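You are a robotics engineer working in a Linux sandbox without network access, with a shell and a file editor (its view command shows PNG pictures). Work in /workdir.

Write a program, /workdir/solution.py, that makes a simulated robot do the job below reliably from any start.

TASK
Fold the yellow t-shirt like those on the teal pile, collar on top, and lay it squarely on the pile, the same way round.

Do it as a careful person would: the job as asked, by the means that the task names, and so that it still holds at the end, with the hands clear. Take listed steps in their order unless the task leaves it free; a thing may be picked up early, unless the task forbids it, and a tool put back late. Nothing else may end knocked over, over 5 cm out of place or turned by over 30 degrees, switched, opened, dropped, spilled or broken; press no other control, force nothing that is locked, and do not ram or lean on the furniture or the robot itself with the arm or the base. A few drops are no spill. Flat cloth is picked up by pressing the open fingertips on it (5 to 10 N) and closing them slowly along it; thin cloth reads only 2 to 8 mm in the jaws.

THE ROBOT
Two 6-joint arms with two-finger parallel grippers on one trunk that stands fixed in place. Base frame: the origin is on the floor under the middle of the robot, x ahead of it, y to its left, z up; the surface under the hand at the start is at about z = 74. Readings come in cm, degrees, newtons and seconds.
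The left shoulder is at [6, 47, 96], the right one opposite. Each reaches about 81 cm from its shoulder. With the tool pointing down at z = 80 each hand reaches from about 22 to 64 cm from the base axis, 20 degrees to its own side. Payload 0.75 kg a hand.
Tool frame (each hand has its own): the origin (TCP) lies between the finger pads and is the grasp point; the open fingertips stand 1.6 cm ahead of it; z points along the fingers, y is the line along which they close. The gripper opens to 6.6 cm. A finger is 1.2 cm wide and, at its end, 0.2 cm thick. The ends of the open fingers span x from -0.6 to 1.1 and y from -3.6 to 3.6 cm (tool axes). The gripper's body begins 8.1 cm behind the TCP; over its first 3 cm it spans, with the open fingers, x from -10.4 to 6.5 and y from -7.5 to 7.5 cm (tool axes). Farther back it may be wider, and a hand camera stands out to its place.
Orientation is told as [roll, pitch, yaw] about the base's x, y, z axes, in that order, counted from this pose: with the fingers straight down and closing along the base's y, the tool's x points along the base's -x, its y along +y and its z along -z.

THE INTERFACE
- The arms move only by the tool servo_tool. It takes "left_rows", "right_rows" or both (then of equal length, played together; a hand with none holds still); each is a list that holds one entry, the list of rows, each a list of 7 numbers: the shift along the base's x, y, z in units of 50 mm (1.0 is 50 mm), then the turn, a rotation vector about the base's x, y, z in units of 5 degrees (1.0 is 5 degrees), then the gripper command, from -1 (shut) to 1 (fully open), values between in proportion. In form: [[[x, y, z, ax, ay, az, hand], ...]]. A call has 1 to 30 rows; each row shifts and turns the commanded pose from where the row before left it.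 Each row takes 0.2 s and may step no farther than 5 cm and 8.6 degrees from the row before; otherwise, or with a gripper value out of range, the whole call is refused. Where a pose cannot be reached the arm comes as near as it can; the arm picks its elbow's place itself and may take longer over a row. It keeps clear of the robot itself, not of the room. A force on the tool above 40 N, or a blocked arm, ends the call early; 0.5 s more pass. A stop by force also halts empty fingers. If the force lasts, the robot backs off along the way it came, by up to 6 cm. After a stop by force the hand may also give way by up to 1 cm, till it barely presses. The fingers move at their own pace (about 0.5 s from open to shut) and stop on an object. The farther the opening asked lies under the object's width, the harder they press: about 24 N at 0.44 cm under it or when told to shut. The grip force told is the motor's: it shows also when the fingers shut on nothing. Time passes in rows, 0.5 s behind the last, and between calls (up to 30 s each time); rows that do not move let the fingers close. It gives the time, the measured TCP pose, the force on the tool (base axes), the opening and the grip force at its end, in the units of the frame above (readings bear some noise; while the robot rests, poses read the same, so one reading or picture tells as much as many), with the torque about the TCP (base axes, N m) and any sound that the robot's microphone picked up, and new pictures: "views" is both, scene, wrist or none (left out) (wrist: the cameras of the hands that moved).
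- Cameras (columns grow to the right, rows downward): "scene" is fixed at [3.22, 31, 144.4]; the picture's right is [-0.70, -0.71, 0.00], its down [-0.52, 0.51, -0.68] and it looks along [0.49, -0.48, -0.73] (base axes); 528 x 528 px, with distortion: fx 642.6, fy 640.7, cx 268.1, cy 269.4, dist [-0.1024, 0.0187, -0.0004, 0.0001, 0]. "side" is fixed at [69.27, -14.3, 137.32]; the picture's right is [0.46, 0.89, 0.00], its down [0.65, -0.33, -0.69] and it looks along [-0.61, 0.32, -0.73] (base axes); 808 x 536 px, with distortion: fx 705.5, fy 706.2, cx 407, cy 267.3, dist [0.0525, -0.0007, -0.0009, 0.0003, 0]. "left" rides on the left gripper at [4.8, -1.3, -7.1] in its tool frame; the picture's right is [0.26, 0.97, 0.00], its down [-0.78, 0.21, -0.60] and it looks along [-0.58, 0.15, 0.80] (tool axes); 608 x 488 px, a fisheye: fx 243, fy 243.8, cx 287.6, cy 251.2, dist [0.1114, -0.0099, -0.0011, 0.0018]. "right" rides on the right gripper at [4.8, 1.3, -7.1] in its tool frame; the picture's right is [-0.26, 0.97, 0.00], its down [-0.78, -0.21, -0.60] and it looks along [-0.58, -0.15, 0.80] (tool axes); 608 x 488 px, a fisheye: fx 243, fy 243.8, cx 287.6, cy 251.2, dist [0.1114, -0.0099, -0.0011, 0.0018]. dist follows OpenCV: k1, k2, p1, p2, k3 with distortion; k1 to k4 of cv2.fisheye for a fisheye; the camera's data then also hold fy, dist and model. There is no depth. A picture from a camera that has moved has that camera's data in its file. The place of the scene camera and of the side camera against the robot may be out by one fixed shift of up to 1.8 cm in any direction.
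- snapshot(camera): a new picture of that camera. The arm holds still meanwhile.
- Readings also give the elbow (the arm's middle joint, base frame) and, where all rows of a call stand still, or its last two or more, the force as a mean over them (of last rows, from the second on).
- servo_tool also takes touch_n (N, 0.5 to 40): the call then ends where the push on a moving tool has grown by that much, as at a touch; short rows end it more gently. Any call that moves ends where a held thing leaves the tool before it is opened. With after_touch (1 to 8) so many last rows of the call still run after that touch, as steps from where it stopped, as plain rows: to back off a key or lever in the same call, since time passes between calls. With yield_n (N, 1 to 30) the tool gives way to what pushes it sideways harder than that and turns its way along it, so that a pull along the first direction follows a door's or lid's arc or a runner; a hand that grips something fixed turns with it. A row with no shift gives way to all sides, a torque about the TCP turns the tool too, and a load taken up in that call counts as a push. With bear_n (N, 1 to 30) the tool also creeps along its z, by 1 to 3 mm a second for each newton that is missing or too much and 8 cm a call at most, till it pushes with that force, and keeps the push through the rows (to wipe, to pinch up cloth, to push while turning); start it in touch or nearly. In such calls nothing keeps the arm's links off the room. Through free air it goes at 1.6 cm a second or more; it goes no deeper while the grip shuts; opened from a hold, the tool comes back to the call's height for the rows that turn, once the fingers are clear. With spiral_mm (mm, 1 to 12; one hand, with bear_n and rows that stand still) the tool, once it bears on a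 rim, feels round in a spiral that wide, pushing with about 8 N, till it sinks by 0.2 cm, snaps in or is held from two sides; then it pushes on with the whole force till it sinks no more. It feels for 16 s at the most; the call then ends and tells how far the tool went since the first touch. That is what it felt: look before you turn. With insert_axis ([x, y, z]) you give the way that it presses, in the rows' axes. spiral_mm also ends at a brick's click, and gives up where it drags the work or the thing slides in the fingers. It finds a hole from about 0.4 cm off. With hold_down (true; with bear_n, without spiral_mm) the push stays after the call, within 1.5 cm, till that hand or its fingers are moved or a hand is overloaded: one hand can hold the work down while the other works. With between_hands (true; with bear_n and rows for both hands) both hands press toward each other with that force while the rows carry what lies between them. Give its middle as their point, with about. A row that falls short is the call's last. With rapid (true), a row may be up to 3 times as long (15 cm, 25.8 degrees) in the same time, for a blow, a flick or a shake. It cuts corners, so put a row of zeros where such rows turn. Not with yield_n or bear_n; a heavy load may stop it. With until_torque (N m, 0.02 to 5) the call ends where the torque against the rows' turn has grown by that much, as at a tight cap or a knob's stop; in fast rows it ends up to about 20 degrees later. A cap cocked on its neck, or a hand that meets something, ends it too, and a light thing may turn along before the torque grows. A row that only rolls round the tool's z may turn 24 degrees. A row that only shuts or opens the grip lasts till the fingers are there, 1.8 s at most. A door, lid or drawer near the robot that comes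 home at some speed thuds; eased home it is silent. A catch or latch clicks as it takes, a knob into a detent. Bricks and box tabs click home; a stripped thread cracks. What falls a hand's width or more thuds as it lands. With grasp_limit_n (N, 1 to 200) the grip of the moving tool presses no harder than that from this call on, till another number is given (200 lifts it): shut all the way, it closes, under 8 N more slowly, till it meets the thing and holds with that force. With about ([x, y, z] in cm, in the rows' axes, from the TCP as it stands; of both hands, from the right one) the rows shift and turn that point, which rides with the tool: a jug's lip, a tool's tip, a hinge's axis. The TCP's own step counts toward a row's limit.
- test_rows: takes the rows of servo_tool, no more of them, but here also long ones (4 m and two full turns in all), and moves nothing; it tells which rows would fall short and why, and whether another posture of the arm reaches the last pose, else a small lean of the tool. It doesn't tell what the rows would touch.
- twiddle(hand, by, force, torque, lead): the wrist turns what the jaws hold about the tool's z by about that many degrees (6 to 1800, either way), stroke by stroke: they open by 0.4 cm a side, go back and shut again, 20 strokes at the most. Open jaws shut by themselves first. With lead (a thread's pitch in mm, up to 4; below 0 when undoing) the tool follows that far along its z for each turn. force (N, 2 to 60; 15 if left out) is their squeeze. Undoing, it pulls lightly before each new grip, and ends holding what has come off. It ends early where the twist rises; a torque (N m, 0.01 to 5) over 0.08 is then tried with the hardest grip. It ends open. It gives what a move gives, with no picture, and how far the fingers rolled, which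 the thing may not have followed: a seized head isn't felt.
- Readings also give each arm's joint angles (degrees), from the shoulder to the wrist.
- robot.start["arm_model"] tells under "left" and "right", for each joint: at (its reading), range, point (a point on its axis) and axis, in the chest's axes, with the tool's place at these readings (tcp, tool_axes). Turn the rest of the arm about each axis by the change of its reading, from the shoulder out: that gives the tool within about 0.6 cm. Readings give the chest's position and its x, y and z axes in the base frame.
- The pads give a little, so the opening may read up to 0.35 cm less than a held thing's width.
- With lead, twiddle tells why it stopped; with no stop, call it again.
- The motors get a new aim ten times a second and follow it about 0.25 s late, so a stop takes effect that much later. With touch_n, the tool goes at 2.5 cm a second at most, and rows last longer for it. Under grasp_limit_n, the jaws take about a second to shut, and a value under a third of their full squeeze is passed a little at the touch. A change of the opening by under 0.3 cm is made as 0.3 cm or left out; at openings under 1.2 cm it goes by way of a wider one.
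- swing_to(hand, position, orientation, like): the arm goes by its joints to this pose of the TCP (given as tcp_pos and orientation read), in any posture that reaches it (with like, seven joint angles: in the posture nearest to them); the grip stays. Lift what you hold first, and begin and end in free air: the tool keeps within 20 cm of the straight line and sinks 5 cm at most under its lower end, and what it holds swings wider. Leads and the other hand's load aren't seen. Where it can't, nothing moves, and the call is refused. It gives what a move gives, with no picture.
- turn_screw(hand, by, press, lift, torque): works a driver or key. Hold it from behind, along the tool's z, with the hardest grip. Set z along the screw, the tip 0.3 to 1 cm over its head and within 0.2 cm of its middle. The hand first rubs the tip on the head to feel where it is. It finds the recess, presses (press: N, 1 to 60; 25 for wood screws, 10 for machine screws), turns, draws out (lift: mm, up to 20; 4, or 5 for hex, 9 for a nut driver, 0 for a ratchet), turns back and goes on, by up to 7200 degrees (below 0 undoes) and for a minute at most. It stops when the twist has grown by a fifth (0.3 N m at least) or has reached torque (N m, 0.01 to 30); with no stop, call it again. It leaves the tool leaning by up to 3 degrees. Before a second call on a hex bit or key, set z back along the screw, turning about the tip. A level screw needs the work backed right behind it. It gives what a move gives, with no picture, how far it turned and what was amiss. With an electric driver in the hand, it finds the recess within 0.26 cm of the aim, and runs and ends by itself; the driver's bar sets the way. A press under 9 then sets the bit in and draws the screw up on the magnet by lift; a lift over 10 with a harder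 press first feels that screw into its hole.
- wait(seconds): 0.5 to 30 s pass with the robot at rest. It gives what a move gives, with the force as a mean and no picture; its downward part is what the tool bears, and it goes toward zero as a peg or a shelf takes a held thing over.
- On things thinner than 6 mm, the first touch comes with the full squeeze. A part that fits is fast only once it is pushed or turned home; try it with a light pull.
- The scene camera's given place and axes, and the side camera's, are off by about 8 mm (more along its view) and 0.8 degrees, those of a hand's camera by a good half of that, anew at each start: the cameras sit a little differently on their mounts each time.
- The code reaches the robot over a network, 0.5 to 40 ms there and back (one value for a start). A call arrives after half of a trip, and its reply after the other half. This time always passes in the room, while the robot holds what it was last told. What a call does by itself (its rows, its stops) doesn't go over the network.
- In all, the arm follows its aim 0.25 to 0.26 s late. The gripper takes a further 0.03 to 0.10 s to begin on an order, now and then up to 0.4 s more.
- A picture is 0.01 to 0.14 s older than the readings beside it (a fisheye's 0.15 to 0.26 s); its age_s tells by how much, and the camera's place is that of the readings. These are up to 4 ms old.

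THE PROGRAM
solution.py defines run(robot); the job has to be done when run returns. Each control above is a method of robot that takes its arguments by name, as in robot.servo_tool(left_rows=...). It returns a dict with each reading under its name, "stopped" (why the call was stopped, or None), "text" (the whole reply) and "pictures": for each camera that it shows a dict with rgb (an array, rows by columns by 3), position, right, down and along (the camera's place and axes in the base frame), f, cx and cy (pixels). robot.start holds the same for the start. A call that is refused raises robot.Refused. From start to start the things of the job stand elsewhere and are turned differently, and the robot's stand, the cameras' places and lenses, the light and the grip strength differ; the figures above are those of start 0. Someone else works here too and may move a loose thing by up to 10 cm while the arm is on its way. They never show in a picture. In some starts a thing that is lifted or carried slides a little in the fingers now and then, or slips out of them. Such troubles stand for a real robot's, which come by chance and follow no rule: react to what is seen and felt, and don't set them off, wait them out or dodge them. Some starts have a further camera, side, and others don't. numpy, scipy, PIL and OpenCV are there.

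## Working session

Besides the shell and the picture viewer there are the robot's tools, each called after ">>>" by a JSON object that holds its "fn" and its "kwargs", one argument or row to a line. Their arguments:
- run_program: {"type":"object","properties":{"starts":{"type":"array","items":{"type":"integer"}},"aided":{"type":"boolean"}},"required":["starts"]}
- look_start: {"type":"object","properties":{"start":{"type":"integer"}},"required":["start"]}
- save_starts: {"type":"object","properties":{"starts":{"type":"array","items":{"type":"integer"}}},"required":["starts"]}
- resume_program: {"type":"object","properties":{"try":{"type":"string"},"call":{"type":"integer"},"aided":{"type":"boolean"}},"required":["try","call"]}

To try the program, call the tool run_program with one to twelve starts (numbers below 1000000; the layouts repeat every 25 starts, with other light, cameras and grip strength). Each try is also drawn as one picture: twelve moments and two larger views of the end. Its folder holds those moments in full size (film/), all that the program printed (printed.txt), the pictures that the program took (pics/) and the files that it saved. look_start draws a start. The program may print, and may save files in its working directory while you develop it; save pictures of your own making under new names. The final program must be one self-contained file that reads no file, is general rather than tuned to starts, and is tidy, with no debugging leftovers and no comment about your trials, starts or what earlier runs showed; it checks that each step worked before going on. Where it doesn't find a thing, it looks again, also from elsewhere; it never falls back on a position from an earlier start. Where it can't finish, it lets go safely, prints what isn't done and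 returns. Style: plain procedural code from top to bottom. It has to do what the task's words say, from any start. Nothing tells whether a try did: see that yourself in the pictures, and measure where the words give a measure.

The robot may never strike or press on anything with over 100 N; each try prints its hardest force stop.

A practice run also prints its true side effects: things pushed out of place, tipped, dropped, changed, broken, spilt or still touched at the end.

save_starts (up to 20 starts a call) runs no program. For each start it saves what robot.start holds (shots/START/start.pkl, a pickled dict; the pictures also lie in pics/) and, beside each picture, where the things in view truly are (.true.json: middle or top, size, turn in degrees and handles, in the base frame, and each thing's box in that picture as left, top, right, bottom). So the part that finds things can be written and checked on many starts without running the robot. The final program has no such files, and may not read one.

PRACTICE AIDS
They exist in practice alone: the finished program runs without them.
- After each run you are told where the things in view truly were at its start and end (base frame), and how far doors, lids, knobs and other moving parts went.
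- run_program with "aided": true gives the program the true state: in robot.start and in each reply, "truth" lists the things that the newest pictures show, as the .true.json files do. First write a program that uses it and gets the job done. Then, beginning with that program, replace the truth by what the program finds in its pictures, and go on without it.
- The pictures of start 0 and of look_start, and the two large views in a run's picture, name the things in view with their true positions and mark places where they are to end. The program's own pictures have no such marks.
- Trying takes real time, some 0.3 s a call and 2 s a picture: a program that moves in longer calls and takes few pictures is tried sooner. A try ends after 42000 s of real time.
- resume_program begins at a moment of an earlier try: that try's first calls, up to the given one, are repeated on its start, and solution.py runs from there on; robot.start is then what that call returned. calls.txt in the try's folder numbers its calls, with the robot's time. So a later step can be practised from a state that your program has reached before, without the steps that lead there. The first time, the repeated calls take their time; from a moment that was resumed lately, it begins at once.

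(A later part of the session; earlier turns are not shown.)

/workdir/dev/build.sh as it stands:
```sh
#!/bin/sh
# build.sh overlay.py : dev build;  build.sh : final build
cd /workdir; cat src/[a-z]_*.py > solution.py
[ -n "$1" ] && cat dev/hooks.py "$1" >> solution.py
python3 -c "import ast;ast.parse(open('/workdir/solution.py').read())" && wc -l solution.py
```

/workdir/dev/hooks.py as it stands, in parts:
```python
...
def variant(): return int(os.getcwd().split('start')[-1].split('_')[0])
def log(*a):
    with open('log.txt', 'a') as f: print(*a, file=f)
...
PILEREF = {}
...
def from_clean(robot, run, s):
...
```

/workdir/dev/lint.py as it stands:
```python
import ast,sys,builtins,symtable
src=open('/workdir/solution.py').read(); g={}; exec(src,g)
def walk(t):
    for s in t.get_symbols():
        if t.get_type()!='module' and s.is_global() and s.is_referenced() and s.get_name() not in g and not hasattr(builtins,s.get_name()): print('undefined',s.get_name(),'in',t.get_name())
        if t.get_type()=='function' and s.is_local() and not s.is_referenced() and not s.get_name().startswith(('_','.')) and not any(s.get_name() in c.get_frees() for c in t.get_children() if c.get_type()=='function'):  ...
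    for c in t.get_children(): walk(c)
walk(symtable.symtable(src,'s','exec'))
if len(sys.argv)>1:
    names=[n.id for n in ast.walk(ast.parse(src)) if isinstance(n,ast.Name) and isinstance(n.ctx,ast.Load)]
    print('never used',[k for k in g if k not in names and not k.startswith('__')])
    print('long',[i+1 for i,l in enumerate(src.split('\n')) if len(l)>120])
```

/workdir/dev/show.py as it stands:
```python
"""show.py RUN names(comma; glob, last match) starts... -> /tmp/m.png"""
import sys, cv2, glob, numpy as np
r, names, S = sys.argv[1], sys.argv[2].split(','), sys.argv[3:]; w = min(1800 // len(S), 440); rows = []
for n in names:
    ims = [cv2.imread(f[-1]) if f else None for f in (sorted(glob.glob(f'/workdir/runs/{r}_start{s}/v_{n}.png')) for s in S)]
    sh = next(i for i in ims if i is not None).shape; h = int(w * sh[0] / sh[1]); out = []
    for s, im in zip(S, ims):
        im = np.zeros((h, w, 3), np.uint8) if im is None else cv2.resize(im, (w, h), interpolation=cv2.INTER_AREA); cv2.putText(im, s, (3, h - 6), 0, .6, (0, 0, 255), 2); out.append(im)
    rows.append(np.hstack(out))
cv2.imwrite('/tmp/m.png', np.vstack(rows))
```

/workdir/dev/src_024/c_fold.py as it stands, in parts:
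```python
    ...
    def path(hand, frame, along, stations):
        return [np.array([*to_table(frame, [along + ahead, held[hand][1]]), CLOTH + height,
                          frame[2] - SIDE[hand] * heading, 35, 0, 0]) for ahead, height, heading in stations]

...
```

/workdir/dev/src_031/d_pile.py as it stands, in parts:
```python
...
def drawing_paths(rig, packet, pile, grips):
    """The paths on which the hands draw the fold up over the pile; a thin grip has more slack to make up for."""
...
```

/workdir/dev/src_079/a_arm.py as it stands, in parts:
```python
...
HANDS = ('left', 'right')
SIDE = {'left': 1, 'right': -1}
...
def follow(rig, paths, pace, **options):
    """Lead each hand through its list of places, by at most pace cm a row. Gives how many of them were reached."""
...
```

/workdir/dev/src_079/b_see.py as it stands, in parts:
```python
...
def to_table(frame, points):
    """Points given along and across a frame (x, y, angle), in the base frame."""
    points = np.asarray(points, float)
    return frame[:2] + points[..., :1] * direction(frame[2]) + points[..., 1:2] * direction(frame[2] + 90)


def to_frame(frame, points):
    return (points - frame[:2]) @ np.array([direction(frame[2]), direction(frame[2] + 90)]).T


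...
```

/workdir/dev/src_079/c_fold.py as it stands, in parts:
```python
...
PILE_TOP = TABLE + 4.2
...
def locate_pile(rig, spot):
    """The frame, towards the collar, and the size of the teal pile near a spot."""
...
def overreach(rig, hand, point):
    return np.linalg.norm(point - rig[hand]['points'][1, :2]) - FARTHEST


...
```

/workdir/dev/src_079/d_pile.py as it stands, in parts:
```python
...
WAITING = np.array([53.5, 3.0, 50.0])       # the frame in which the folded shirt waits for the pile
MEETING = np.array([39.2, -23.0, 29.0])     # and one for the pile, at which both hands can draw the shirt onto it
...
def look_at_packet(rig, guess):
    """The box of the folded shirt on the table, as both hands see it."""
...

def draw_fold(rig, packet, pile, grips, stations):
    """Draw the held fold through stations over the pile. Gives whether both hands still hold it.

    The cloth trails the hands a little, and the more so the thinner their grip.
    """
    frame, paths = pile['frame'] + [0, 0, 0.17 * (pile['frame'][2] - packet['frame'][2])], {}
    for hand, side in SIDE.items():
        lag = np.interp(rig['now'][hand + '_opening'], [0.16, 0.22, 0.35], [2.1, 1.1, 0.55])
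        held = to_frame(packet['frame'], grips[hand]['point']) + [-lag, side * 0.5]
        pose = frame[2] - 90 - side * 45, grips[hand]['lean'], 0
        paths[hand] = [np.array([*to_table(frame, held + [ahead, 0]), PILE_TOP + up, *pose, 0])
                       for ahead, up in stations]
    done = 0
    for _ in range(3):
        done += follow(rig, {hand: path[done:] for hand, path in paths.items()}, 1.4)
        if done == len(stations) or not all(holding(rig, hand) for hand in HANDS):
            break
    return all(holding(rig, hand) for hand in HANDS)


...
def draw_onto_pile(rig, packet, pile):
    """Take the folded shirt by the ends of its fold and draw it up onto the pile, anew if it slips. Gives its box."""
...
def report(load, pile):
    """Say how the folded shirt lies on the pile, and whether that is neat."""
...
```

```bash
cd /workdir; for d in runs/066_start80[0-3]; do echo == $d; awk '/^HELD/{n=NR} {a[NR]=$0} END{for(i=n-7;i<n+16;i++)print a[i]}' $d/log.txt | cut -c1-200; done | head -80
python3 - <<'E'
import glob,re,numpy as np
for f in sorted(glob.glob('/workdir/runs/066_*/log.txt')+glob.glob('/workdir/runs/054_*/log.txt')):
    L=open(f).read().split('\n')
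    n=max(i for i,l in enumerate(L) if l.startswith('HELD'))
    p=[l for l in L[:n] if l.startswith('PILE')][-1]
    l=[l for l in L[n:] if re.match(r'#\d+ t=\S+ real=\S+ l ',l)]
    e=[l for l in L[n:] if l.startswith('PACKET end1')]
    if not l or not e: continue
    pl=np.array(re.search(r'\[([^\]]*)\]',l[0]).group(1).split(),float)
    print(f[14:26], re.search(r'\[([^\]]*)\]',p).group(0), pl[:3], round(np.linalg.norm(pl[:2]-[6,47]),1), re.search(r'd=\[[^\]]*\]',l[0]).group(0), re.search(r'o=\S+',l[0]).group(0), e[0][e[0].index('rel'):])
E
```

```text
== runs/066_start800
#176 t=254.9 real=1873 r [52.1 -9.5 74.9  2.2  2.   6.   4.6] d=[ 0.1  0.1 -0.1] F=[-7.2, -4.6, 3.7] o=4.56 g=0.2 
#177 t=256.4 real=1901 l [ 41.3   1.7  74.9 -87.8  20.    6.    4.6] d=[ 0.4 -0.5  0.1] F=[-4.3, 5.6, 7.8] o=4.56 g=0.0 bear
#177 t=256.4 real=1901 r [52.1 -9.5 74.9  2.2  2.   6.   4.6] d=[ 0.4  0.3 -0.3] F=[-6.0, -5.4, 8.3] o=4.56 g=0.1 bear
#178 t=258.3 real=1945 l [ 41.3   1.7  74.9 -87.8  20.    6.    4.6] d=[ 2.3 -0.9  0.2] F=[-7.5, 5.1, 10.3] o=0.63 g=10.9 bear
#178 t=258.3 real=1945 r [52.1 -9.5 74.9  2.2  2.   6.   4.6] d=[ 0.9  2.1 -0.2] F=[-8.6, -9.1, 9.9] o=0.48 g=25.2 bear
#179 t=259.2 real=1969 l [ 43.9   0.7  78.  -87.8  20.    6.    0. ] d=[-0.4  1.  -2. ] F=[-1.2, 0.7, -3.1] o=0.6 g=10.2 
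#179 t=259.2 real=1969 r [52.4 -7.3 78.   2.2  2.   6.   0. ] d=[-1.  -0.2 -2.2] F=[7.9, 5.7, -3.1] o=0.45 g=25.0 
HELD {'left': (0.6, [43.9, 1.4]), 'right': (0.45, [52.4, -6.9])}
#180 t=262.0 real=2043 l [  53.5   -8.9   79.7 -111.5   20.     0.     0. ] d=[ 0.2 -0.2  0.5] F=[-7.5, 6.5, 2.9] o=0.51 g=25.3 
#180 t=262.0 real=2043 r [ 58.3 -20.9  79.7 -21.5   0.    0.    0. ] d=[0.  0.3 0.4] F=[12.3, 4.4, -2.4] o=0.45 g=25.0 
#181 t=263.3 real=2078 l [  50.3  -10.3   83.7 -111.5   20.     0.     0. ] d=[ 0.1  0.4 -1.2] F=[2.1, -2.4, -3.7] o=0.51 g=25.2 
#181 t=263.3 real=2078 r [ 55.1 -22.3  83.7 -21.5   0.    0.    0. ] d=[0.3 0.1 0. ] F=[10.1, 4.7, -1.4] o=0.45 g=25.4 
#182 t=264.8 real=2122 l [  44.8  -12.7   86.7 -111.5   20.     0.     0. ] d=[ 0.1 -0.3 -0.1] F=[-1.0, 1.1, -3.5] o=0.51 g=24.9 
#182 t=264.8 real=2122 r [ 49.6 -24.7  86.7 -21.5   0.    0.    0. ] d=[0.1 0.  0.4] F=[8.0, 4.1, -0.7] o=0.45 g=24.5 
#183 t=266.4 real=2167 l [  39.3  -15.1   89.2 -111.5   20.     0.     0. ] d=[-0.  -0.2  0.1] F=[-0.9, -0.7, -3.4] o=0.48 g=24.7 
#183 t=266.4 real=2167 r [ 44.1 -27.1  89.2 -21.5   0.    0.    0. ] d=[0.1 0.1 0.5] F=[6.6, 2.6, 0.3] o=0.45 g=24.9 
#184 t=267.7 real=2200 l [  34.2  -17.3   90.2 -111.5   20.     0.     0. ] d=[-0.  -0.1  0.2] F=[-1.0, -0.4, -4.1] o=0.48 g=24.7 
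#184 t=267.7 real=2200 r [ 39.  -29.3  90.2 -21.5   0.    0.    0. ] d=[0.2 0.2 0.2] F=[5.2, 2.5, -0.7] o=0.45 g=25.1 
FOLLOW [-0.04  0.19]
  truth high 188 {'centre': [40.2, -21.8, 83.7], 'top_z': 92.0, 'own_corners': [[47.1, -14.9, 79.3], [50.1, -20.0, 79.4], [37.1, -18.9, 82.9], [43.8, -26.9, 82.6]], 'lies_open': 0.19, 'neck': [47.4, -
  teal [([37.7, -22.3], 26.0), ([38.8, -22.7], 24.0)]
#189 t=271.7 real=2309 l [  28.2  -19.8   80.  -111.5   20.     0.     0. ] d=[0.  0.2 0.9] F=[-4.0, 9.2, 1.2] o=0.48 g=24.9 
#189 t=271.7 real=2309 r [ 32.9 -31.7  80.  -21.5   0.    0.    0. ] d=[-0.3 -0.   0.3] F=[1.7, 0.5, 2.9] o=0.45 g=24.9 
== runs/066_start802
#161 t=228.1 real=1888 r [ 53.5 -10.   74.9   5.5   4.5   6.    4.6] d=[0.2 0.1 0.2] F=[-6.0, -5.8, 3.8] o=4.56 g=0.0 
#162 t=229.6 real=1914 l [ 40.8   0.7  74.9 -84.5  20.    6.    4.6] d=[ 0.3 -0.6 -0. ] F=[-4.1, 5.4, 7.3] o=4.64 g=0.0 bear
#162 t=229.6 real=1914 r [ 53.5 -10.   74.9   5.5   4.5   6.    4.6] d=[ 0.3  0.3 -0. ] F=[-4.7, -3.1, 6.7] o=4.56 g=0.0 bear
#163 t=231.6 real=1958 l [ 40.8   0.7  74.9 -84.5  20.    6.    4.6] d=[ 2.3 -0.9  0.1] F=[-5.5, 4.7, 8.9] o=0.63 g=15.3 bear
#163 t=231.6 real=1958 r [ 53.5 -10.   74.9   5.5   4.5   6.    4.6] d=[0.6 2.3 0.2] F=[-8.6, -9.0, 8.8] o=0.34 g=32.8 bear
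#164 t=232.5 real=1985 l [ 43.3  -0.2  78.  -84.5  20.    6.    0. ] d=[-0.1  0.8 -1.7] F=[0.1, 0.2, -3.6] o=0.63 g=14.5 
#164 t=232.5 real=1985 r [53.6 -7.8 78.   5.5  4.5  6.   0. ] d=[-0.7  0.  -1.7] F=[10.1, 8.2, -2.0] o=0.32 g=32.5 
HELD {'left': (0.63, [43.3, 0.6]), 'right': (0.32, [53.6, -7.5])}
#165 t=235.7 real=2065 l [  52.7   -8.1   79.7 -109.5   20.     0.     0. ] d=[-0.1  0.   0.1] F=[0.9, 0.0, 0.9] o=0.5 g=32.8 
#165 t=235.7 real=2065 r [ 58.9 -20.7  79.7 -19.5   0.    0.    0. ] d=[-0.4  0.1 -0.3] F=[11.3, 6.1, -1.5] o=0.32 g=32.9 
#166 t=237.0 real=2100 l [  49.6   -9.6   83.7 -109.5   20.     0.     0. ] d=[ 0.1  0.2 -0.8] F=[2.0, -2.6, -2.7] o=0.5 g=33.2 
#166 t=237.0 real=2100 r [ 55.8 -22.2  83.7 -19.5   0.    0.    0. ] d=[0.5 0.  0.2] F=[10.0, 4.9, -1.4] o=0.32 g=33.0 
#167 t=238.6 real=2136 l [  44.1  -12.2   86.7 -109.5   20.     0.     0. ] d=[ 0.1 -0.  -0.1] F=[7.5, -8.5, -1.3] o=0.5 g=33.4 
#167 t=238.6 real=2136 r [ 50.3 -24.8  86.7 -19.5   0.    0.    0. ] d=[ 0.1 -0.   0.5] F=[7.1, 4.1, -0.3] o=0.32 g=33.2 
#168 t=240.1 real=2173 l [  38.7  -14.8   89.2 -109.5   20.     0.     0. ] d=[ 0.   0.1 -0.2] F=[5.6, -7.3, -2.2] o=0.5 g=32.6 
#168 t=240.1 real=2173 r [ 44.9 -27.4  89.2 -19.5   0.    0.    0. ] d=[0.1 0.2 0.2] F=[6.8, 3.5, 0.4] o=0.32 g=32.8 
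#169 t=241.4 real=2204 l [  33.8  -17.1   90.2 -109.5   20.     0.     0. ] d=[ 0.2 -0.1  0.1] F=[6.4, -9.0, -0.6] o=0.5 g=33.3 
#169 t=241.4 real=2204 r [ 40.  -29.7  90.2 -19.5   0.    0.    0. ] d=[-0.2  0.   0.3] F=[6.1, 4.0, -0.7] o=0.32 g=33.3 
FOLLOW [-0.18  0.3 ]
  truth high 173 {'centre': [42.1, -21.2, 83.6], 'top_z': 91.7, 'own_corners': [[47.8, -12.5, 78.6], [52.2, -20.5, 79.9], [40.9, -17.7, 80.7], [46.1, -23.5, 81.7]], 'lies_open': 0.21, 'neck': [49.9, -
  teal [([39.3, -22.2], 28.0), ([40.4, -22.5], 26.0)]
#174 t=245.5 real=2311 l [  27.6  -19.8   80.  -109.5   20.     0.     0. ] d=[-0.2  0.3  0.7] F=[0.5, -1.1, 1.1] o=0.48 g=32.9 
#174 t=245.5 real=2311 r [ 33.8 -32.4  80.  -19.5   0.    0.    0. ] d=[-0.  -0.   0.4] F=[0.3, 1.2, 2.9] o=0.32 g=32.4 
== runs/066_start803
#162 t=224.1 real=1855 r [ 52.5 -10.   74.9   2.8   2.    6.    4.6] d=[0.3 0.1 0.1] F=[-6.6, -5.3, 2.7] o=4.6 g=0.0 
#163 t=225.6 real=1882 l [ 40.8   1.4  74.9 -87.2  20.    6.    4.6] d=[ 0.4 -0.6 -0.2] F=[-2.7, 2.1, 7.8] o=4.55 g=0.1 bear
#163 t=225.6 real=1882 r [ 52.5 -10.   74.9   2.8   2.    6.    4.6] d=[ 0.6  0.3 -0.1] F=[-4.3, -3.2, 7.1] o=4.6 g=0.0 bear
#164 t=227.5 real=1919 l [ 40.8   1.4  74.9 -87.2  20.    6.    4.6] d=[ 2.2 -0.9 -0.2] F=[-4.9, 3.0, 8.3] o=0.4 g=3.4 bear
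#164 t=227.5 real=1919 r [ 52.5 -10.   74.9   2.8   2.    6.    4.6] d=[1.  2.4 0.1] F=[-7.1, -8.8, 8.2] o=0.7 g=5.2 bear
#165 t=229.0 real=1948 l [ 43.3   0.5  78.  -87.2  20.    6.    0. ] d=[-0.4  0.9 -1.8] F=[0.4, -0.9, -4.4] o=0.25 g=31.6 
#165 t=229.0 real=1948 r [52.7 -7.6 78.   2.8  2.   6.   0. ] d=[-1.2 -0.4 -2. ] F=[7.2, 4.7, -2.0] o=0.45 g=32.0 
HELD {'left': (0.25, [43.3, 1.2]), 'right': (0.45, [52.7, -7.4])}
#166 t=231.5 real=2004 l [  51.7   -7.9   79.7 -107.3   20.     0.     0. ] d=[0.3 0.2 0.1] F=[-1.7, 1.8, 1.9] o=0.23 g=32.6 
#166 t=231.5 real=2004 r [ 58.4 -19.9  79.7 -17.3   0.    0.    0. ] d=[-0.1  0.4 -0.1] F=[9.9, 6.0, -1.5] o=0.42 g=31.6 
#167 t=232.8 real=2034 l [  48.5   -9.6   83.7 -107.3   20.     0.     0. ] d=[ 0.1  0.  -1. ] F=[-0.8, 0.6, -2.8] o=0.23 g=32.2 
#167 t=232.8 real=2034 r [ 55.3 -21.6  83.7 -17.3   0.    0.    0. ] d=[0.4 0.2 0.2] F=[9.0, 5.5, -1.2] o=0.42 g=32.4 
#168 t=234.3 real=2071 l [  43.2  -12.3   86.7 -107.3   20.     0.     0. ] d=[0.3 0.  0.2] F=[-0.9, -0.1, -2.7] o=0.23 g=31.8 
#168 t=234.3 real=2071 r [ 50.  -24.4  86.7 -17.3   0.    0.    0. ] d=[0.1 0.  0.5] F=[6.4, 3.4, -0.5] o=0.42 g=32.0 
#169 t=235.9 real=2111 l [  37.9  -15.1   89.2 -107.3   20.     0.     0. ] d=[-0.  -0.2 -0.2] F=[0.2, -0.1, -4.6] o=0.23 g=31.4 
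#169 t=235.9 real=2111 r [ 44.7 -27.1  89.2 -17.3   0.    0.    0. ] d=[ 0.  -0.   0.3] F=[4.1, 2.6, 0.0] o=0.42 g=31.6 
#170 t=237.2 real=2148 l [  33.   -17.7   90.2 -107.3   20.     0.     0. ] d=[0.  0.  0.1] F=[1.4, -2.2, -2.2] o=0.23 g=31.6 
#170 t=237.2 real=2148 r [ 39.8 -29.7  90.2 -17.3   0.    0.    0. ] d=[0.2 0.1 0.3] F=[4.0, 3.2, -0.5] o=0.42 g=32.7 
FOLLOW [-0.03  0.13]
  truth high 174 {'centre': [40.7, -21.4, 83.8], 'top_z': 92.1, 'own_corners': [[47.0, -13.9, 79.9], [49.9, -17.7, 79.0], [36.5, -19.8, 84.2], [45.8, -25.6, 82.1]], 'lies_open': 0.21, 'neck': [47.3, -
  teal [([38.9, -22.4], 31.0), ([40.0, -22.7], 29.0)]
#175 t=241.3 real=2270 l [  27.2  -20.6   80.  -107.3   20.     0.     0. ] d=[0.  0.1 1.2] F=[0.4, -1.3, 1.3] o=0.23 g=31.9 
#175 t=241.3 real=2270 r [ 33.9 -32.6  80.  -17.3   0.    0.    0. ] d=[-0.1  0.   0.3] F=[0.1, 0.8, 2.6] o=0.42 g=31.8 
054_start504 [ 38.68, -23.18,  29.63] [51.1 -8.6 79.7] 71.6 d=[0.2 0.  0.1] o=0.21 rel [-1.29 -0.32] 0.5
054_start506 [ 39.94, -22.75,  33.52] [51.8 -6.5 79.7] 70.4 d=[-0.2  0.2 -0.5] o=0.34 rel [-0.59 -0.06] 5.6
054_start508 [ 40.88, -22.74,  35.75] [51.4 -5.8 79.7] 69.6 d=[ 0.1 -0.1  0.1] o=0.34 rel [-0.75 -0.23] 3.9
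054_start510 [ 39.42, -22.82,  30.68] [52.4 -7.9 79.7] 71.9 d=[ 0.1  0.  -0. ] o=0.43 rel [-0.43  0.02] 1.8
054_start512 [ 39.71, -22.8 ,  33.98] [51.  -6.7 79.7] 70.1 d=[0.2 0.1 0.1] o=0.36 rel [-0.68  0.45] 3.7
054_start516 [ 39.8 , -22.82,  34.48] [51.1 -6.4 79.7] 69.9 d=[ 0.1 -0.2  0.3] o=0.28 rel [-1.18 -0.1 ] 0.9
054_start517 [ 39.6 , -22.87,  32.24] [51.1 -7.2 79.7] 70.5 d=[0.2 0.2 0.2] o=0.41 rel [-0.67  0.4 ] 2.4
054_start518 [ 39.53, -23.23,  32.82] [51.  -7.6 79.7] 70.8 d=[ 0.3 -0.   0.6] o=0.3 rel [-0.98  0.11] 1.8
054_start520 [ 37.75, -23.67,  32.64] [49.8 -8.  79.7] 70.3 d=[ 0.1  0.1 -0. ] o=0.39 rel [-0.96 -0.09] 4.0
054_start521 [ 39.  , -21.89,  23.63] [53.  -8.1 79.7] 72.4 d=[ 0.3 -0.1  0.2] o=0.23 rel [-0.99  0.28] 3.2
054_start522 [ 38.54, -22.75,  27.87] [51.  -7.9 79.7] 71.0 d=[ 0.2 -0.1  0.3] o=0.2 rel [-0.99  0.42] 3.5
054_start523 [ 39.01, -23.05,  30.69] [51.2 -8.2 79.7] 71.3 d=[0.3 0.2 0.3] o=0.41 rel [-0.58  0.52] 3.6
066_start800 [ 38.34, -22.46,  26.94] [53.5 -8.9 79.7] 73.4 d=[ 0.2 -0.2  0.5] o=0.51 rel [-0.39 -0.38] -1.0
066_start802 [ 38.92, -22.57,  29.14] [52.7 -8.1 79.7] 72.2 d=[-0.1  0.   0.1] o=0.5 rel [-0.2   0.12] 1.1
066_start803 [ 38.49, -22.65,  30.62] [51.7 -7.9 79.7] 71.4 d=[0.3 0.2 0.1] o=0.23 rel [-0.63  0.58] 3.4
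066_start805 [ 37.93, -22.37,  29.61] [51.7 -7.8 79.7] 71.4 d=[0.1 0.2 0.2] o=0.48 rel [-0.36  0.8 ] 2.1
066_start807 [ 39.23, -22.77,  32.45] [52.2 -7.2 79.7] 71.2 d=[0.3 0.2 0.4] o=0.74 rel [-0.02  0.42] 0.7
066_start810 [ 39.43, -22.44,  30.49] [53.5 -8.2 79.7] 72.8 d=[0.2 0.2 0.2] o=0.4 rel [-0.44  0.31] 1.0
066_start811 [ 39.28, -21.89,  27.25] [54.8 -8.8 79.7] 74.1 d=[ 0.4 -0.2  1. ] o=0.42 rel [-0.7   0.02] -0.5
066_start812 [ 40.07, -22.63,  35.37] [52.8 -6.7 79.7] 71.2 d=[ 0.3 -0.   0.4] o=0.62 rel [-0.35 -0.39] 0.7
066_start814 [ 39.16, -22.95,  32.4 ] [52.4 -7.5 79.7] 71.6 d=[ 0.4 -0.1  0.4] o=0.68 rel [-0.94  1.23] 3.5
066_start820 [ 38.45, -23.23,  33.3 ] [52.3 -7.7 79.7] 71.7 d=[ 0.3 -0.1  0.4] o=0.39 rel [ 0.78 -0.13] -1.0
066_start821 [ 39.55, -21.32,  22.85] [55.6 -9.1 79.7] 74.9 d=[ 0.7 -0.5  4.9] o=0.29 rel [-0.95  0.02] 0.8
066_start824 [ 39.06, -22.55,  28.8 ] [53.4 -7.7 79.7] 72.4 d=[-0.1  0.1 -0.2] o=0.4 rel [-0.45  0.07] -1.7
```

```bash
cd /workdir && cat dev/e27.py; cat dev/e25.py; python3 - <<'E'
p='/workdir/src/d_pile.py'; s=open(p).read()
old=s[s.index('def draw_fold('):s.index('    done = 0\n    for _ in range(3):\n        done += follow(rig, {hand: path[done:] for hand, path in paths.items()}, 1.4)')]
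new='''def drawing_paths(rig, packet, pile, grips, stations):
    """The hands' places at stations over the pile; they keep to its left where the left arm would not reach.

    The cloth trails the hands a little, and the more so the thinner their grip.
    """
    frame, held = pile['frame'] + [0, 0, 0.17 * (pile['frame'][2] - packet['frame'][2])], {}
    for hand, side in SIDE.items():
        lag = np.interp(rig['now'][hand + '_opening'], [0.16, 0.22, 0.35], [2.1, 1.1, 0.55])
        held[hand] = to_frame(packet['frame'], grips[hand]['point']) + [-lag, side * 0.5]
    paths = {hand: [] for hand in HANDS}
    for ahead, up in stations:
        aside = max(0, overreach(rig, 'left', to_table(frame, held['left'] + [ahead, 0])) + 2)
        for hand, side in SIDE.items():
            pose = frame[2] - 90 - side * 45, grips[hand]['lean'], 0
            paths[hand].append(np.array([*to_table(frame, held[hand] + [ahead, aside]), PILE_TOP + up, *pose, 0]))
    return paths


def draw_fold(rig, packet, pile, grips, stations):
    """Draw the held fold through stations over the pile. Gives whether both hands still hold it."""
    paths = drawing_paths(rig, packet, pile, grips, stations)
'''
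open(p,'w').write(s.replace(old,new))
E
sed -n '/^def drawing_paths/,/^def follow_pile/p' src/d_pile.py
```

```text
def run(robot):
    rig, out = from_clean(robot, '047', variant())
    packet, pile = pickle.load(open(f'/workdir/runs/047_start{variant()}/before.pkl', 'rb')); pile['home'] = 1; PILEREF['p'] = pile; PILE.update(pile)
    grips = fold_corner_grips(packet, pile)
    for h in HANDS: rig[h]['place'][6] = 0; log(h, grips[h]['point'], rig[h]['place'], rig['now'][h + '_opening'])
    k = runno() - 52; CLIMB[:] = []
    if k == 1:
        HOVER[:] = [(4.5, 10)]; LANDING[:] = [(1.8, 6.5), (0.4, 4), (0, 1.8)]; CLIMB[:] = [(9, 9.5)]
    fp = follow_pile
    def fp2(rig, pile):
        r = fp(rig, pile); peek(rig, nth('h')); return r
    globals()['follow_pile'] = fp2
    fp2(rig, pile)
    print(k, land_fold(rig, packet, pile, grips))
    let_go(rig, {hand: 2 * direction(pile['frame'][2] + side * 125) for hand, side in SIDE.items()})
    load = look_at_load(rig, {**packet, 'frame': pile['frame']}); pile['load'] = [0, 0, load['frame'][2] - pile['frame'][2]]; report(load, pile)
def run(robot):
    rig, out = from_clean(robot, '037', 219)
    packet = look_at_packet(rig, {'frame': WAITING, 'size': np.array([21, 20.])})
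    pile = locate_pile(rig, MEETING[:2]); pile['home'] = 1; PILEREF['p'] = pile
    if runno() % 2 == 0:
        CLIMB[-1] = (9, 6); HOVER[:] = [(3, 4.2), (0, 3.4)]; LANDING[:] = [(0, 1.8)]
    load = draw_onto_pile(rig, packet, pile); pile['load'] = [0, 0, load['frame'][2] - pile['frame'][2]]; report(load, pile)
def drawing_paths(rig, packet, pile, grips, stations):
    """The hands' places at stations over the pile; they keep to its left where the left arm would not reach.

    The cloth trails the hands a little, and the more so the thinner their grip.
    """
    frame, held = pile['frame'] + [0, 0, 0.17 * (pile['frame'][2] - packet['frame'][2])], {}
    for hand, side in SIDE.items():
        lag = np.interp(rig['now'][hand + '_opening'], [0.16, 0.22, 0.35], [2.1, 1.1, 0.55])
        held[hand] = to_frame(packet['frame'], grips[hand]['point']) + [-lag, side * 0.5]
    paths = {hand: [] for hand in HANDS}
    for ahead, up in stations:
        aside = max(0, overreach(rig, 'left', to_table(frame, held['left'] + [ahead, 0])) + 2)
        for hand, side in SIDE.items():
            pose = frame[2] - 90 - side * 45, grips[hand]['lean'], 0
            paths[hand].append(np.array([*to_table(frame, held[hand] + [ahead, aside]), PILE_TOP + up, *pose, 0]))
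    return paths


def draw_fold(rig, packet, pile, grips, stations):
    """Draw the held fold through stations over the pile. Gives whether both hands still hold it."""
    paths = drawing_paths(rig, packet, pile, grips, stations)
    done = 0
    for _ in range(3):
        done += follow(rig, {hand: path[done:] for hand, path in paths.items()}, 1.4)
        if done == len(stations) or not all(holding(rig, hand) for hand in HANDS):
            break
    return all(holding(rig, hand) for hand in HANDS)


def follow_pile(rig, pile):
```

```bash
cd /workdir && cat > dev/e35.py <<'E'
def run(robot):
    rig, out = from_clean(robot, '079', variant())
    packet = look_at_packet(rig, {'frame': WAITING, 'size': np.array([21, 20.])})
    pile = locate_pile(rig, MEETING[:2]); pile['home'] = 1; PILEREF['p'] = pile
    load = draw_onto_pile(rig, packet, pile); pile['load'] = [0, 0, load['frame'][2] - pile['frame'][2]]; report(load, pile)
E
dev/build.sh dev/e35.py; python3 dev/show.py 079 'strip*,packet1,load1,load*' 900 902 903 905 910 911
```

```text
1440 solution.py
```

View /tmp/m.png

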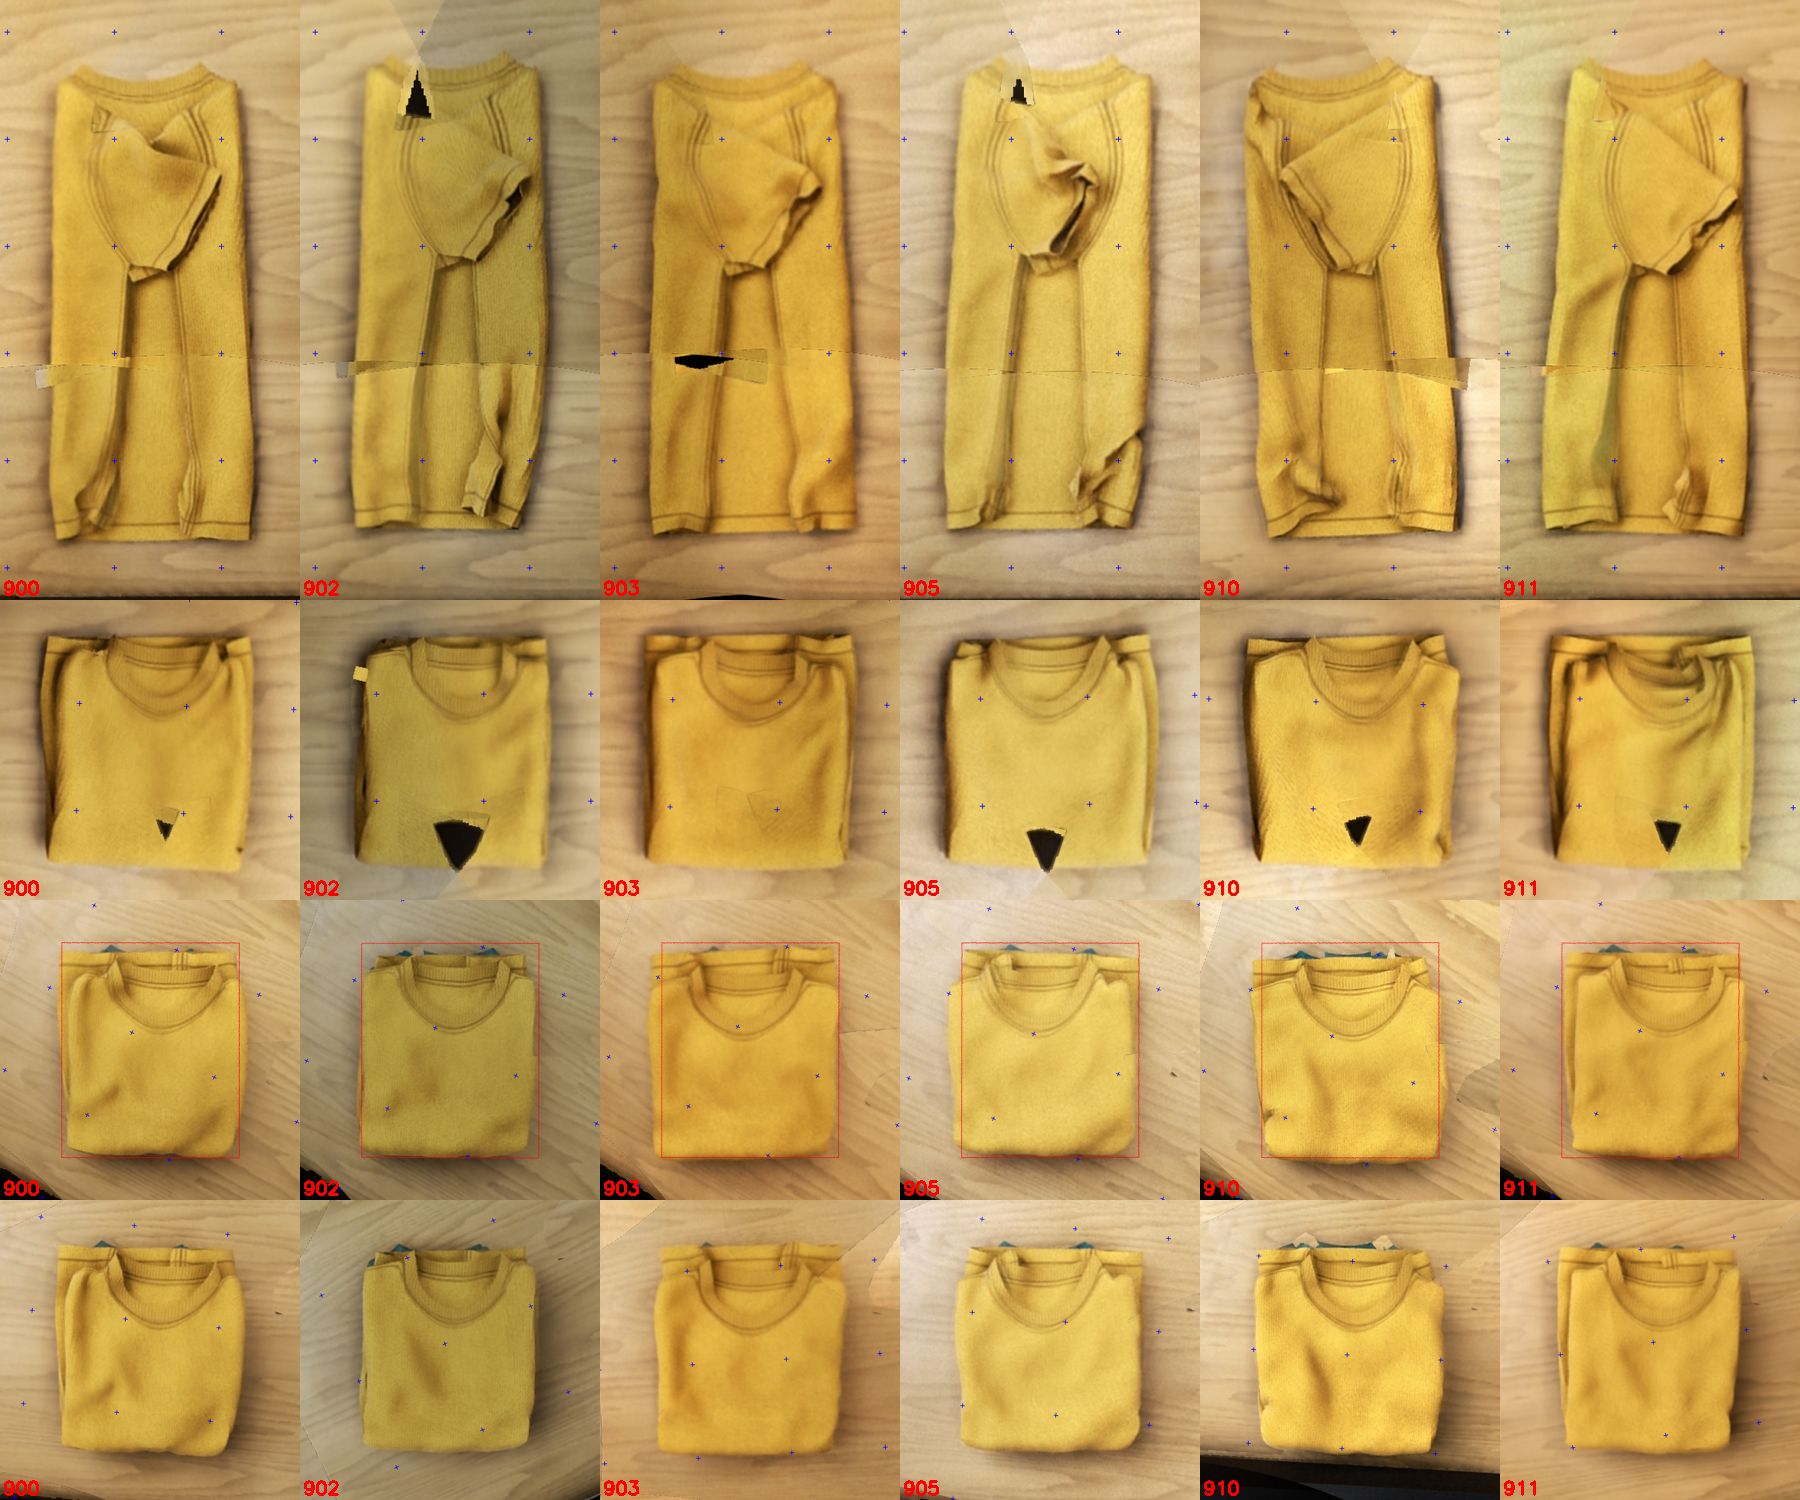

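>>> {"fn": "resume_program", "kwargs": {
  "try": "079_start907",
  "call": 163
}}

```text
start 907: the program ran to its end; ended at 301 s after 46 calls; force stops 0; side effects: tee pile was pushed out of place; picture: runs/083_start907/film.png
truly, at the start (base frame, cm): yellow t-shirt middle [42.9, 1.9, 74.2], its own corners (two of the hem, then the upper outer ends) [[18.5, -12.7, 74.2], [21.2, 20.4, 74.2], [56.4, 26.2, 74.3], [52.3, -24.1, 74.3]], the middle of its top edge [63.1, 0.3, 74.2], 100% lying open; folded teal t-shirt middle [38.7, -39.4, 77.1], turned -81.0 degrees; folded teal t-shirt middle [40.0, -39.5, 75.0], turned -84.0 degrees
truly, at the end (base frame, cm): yellow t-shirt middle [38.9, -20.8, 79.4], its own corners (two of the hem, then the upper outer ends) [[48.2, -13.8, 79.6], [51.8, -21.5, 79.5], [34.3, -19.3, 78.8], [42.1, -23.7, 80.0]], the middle of its top edge [48.2, -18.7, 78.7], 29% lying open; folded teal t-shirt middle [40.6, -21.0, 77.1], turned -70.0 degrees; folded teal t-shirt middle [41.7, -21.1, 75.0], turned -71.0 degrees
The shirt is folded to 21.8 x 19.2 cm and lies on the pile, turned by -4 degrees, its edges within 1.5 cm of the pile's.
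```

```bash
cd /workdir && python3 dev/show.py 079 'strip*,packet1,load1,load*' 912 914 920 921 923; awk '/^HELD/{n=NR} {a[NR]=$0} END{for(i=n;i<n+16;i++)print a[i]}' runs/083_start907/log.txt | cut -c1-200
```

```text
HELD {'left': (0.67, [42.8, 1.0]), 'right': (0.48, [52.9, -7.4])}
#27 t=278.2 real=765 l [  55.4   -5.9   79.7 -120.    20.     0.     0. ] d=[ 0.2 -0.3  0.4] F=[-7.6, 4.8, 2.3] o=0.64 g=5.4 
#27 t=278.2 real=765 r [ 59.  -19.6  79.7 -30.    0.    0.    0. ] d=[0.2 0.4 0.6] F=[-0.2, -0.2, -2.9] o=0.45 g=32.5 
#28 t=279.5 real=779 l [  52.4   -8.3   83.7 -120.    20.     0.     0. ] d=[-0.1  0.2 -1.1] F=[7.7, -7.0, -3.3] o=0.64 g=4.8 
#28 t=279.5 real=779 r [ 56.  -22.   83.7 -30.    0.    0.    0. ] d=[ 0.   0.2 -0.3] F=[11.2, 5.6, -0.5] o=0.45 g=32.6 
#29 t=281.2 real=795 l [  47.2  -12.    86.7 -120.    20.     0.     0. ] d=[ 0.   0.  -0.3] F=[5.7, -7.6, -3.1] o=0.64 g=5.0 
#29 t=281.2 real=795 r [ 50.8 -25.7  86.7 -30.    0.    0.    0. ] d=[0.1 0.1 0.4] F=[8.2, 4.6, -0.7] o=0.45 g=33.1 
#30 t=283.0 real=812 l [  41.4  -13.5   89.2 -120.    20.     0.     0. ] d=[ 0.1 -0.2  0.3] F=[6.1, -8.4, -2.7] o=0.64 g=5.3 
#30 t=283.0 real=812 r [ 45.  -27.3  89.2 -30.    0.    0.    0. ] d=[ 0.1 -0.   0.5] F=[6.7, 3.2, -1.5] o=0.45 g=32.6 
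#31 t=284.3 real=826 l [  36.1  -15.    90.2 -120.    20.     0.     0. ] d=[ 0.2 -0.   0.3] F=[4.1, -6.3, -1.6] o=0.64 g=4.8 
#31 t=284.3 real=826 r [ 39.7 -28.7  90.2 -30.    0.    0.    0. ] d=[0.1 0.1 0.2] F=[4.3, 3.4, -0.6] o=0.45 g=32.5 
FOLLOW [0.13 0.11]
  teal []
#36 t=288.1 real=886 l [  29.9  -16.5   80.  -120.    20.     0.     0. ] d=[-0.1  0.1  1.1] F=[-1.8, 5.4, 1.9] o=0.63 g=4.7 
#36 t=288.1 real=886 r [ 33.5 -30.2  80.  -30.    0.    0.    0. ] d=[-0.2 -0.   0.1] F=[1.7, 0.9, 2.9] o=0.45 g=33.6 
  teal []
```

View /tmp/m.png

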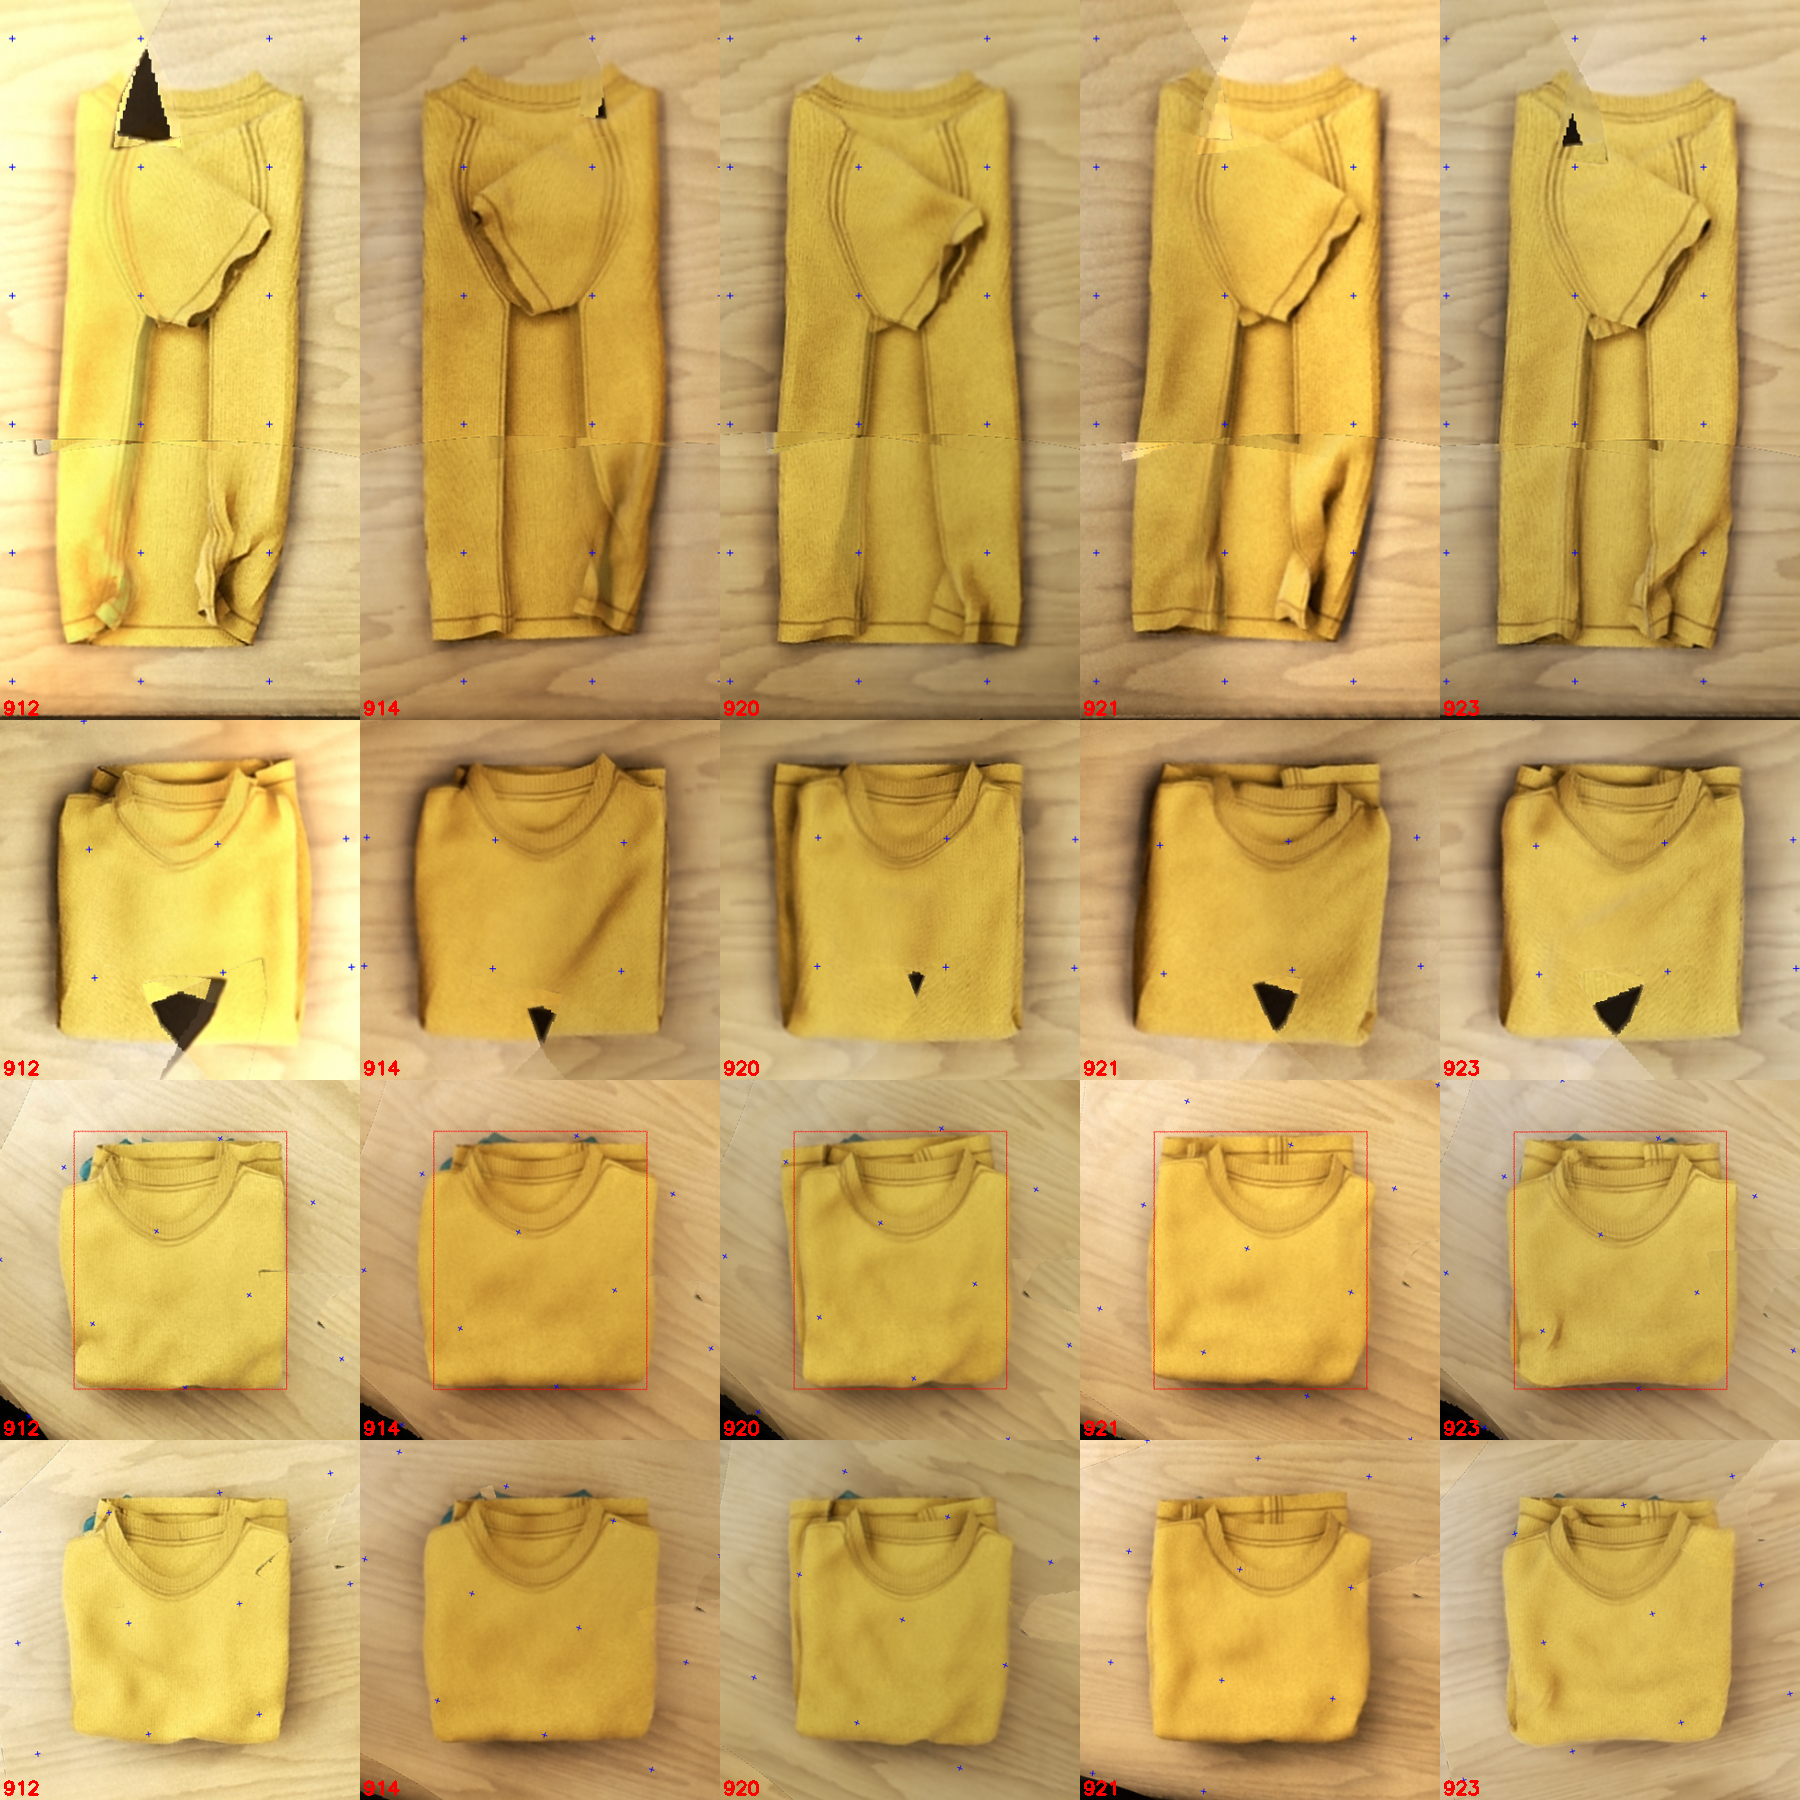

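```bash
cd /workdir && dev/build.sh && python3 dev/lint.py x | grep -v "^unused"; md5sum solution.py; mkdir -p dev/src_084 && cp src/* dev/src_084/
```

```text
1305 solution.py
never used ['ARMPIT', 'run']
long []
7fa1a2f02422d325a3528228abe4ec16  solution.py
```

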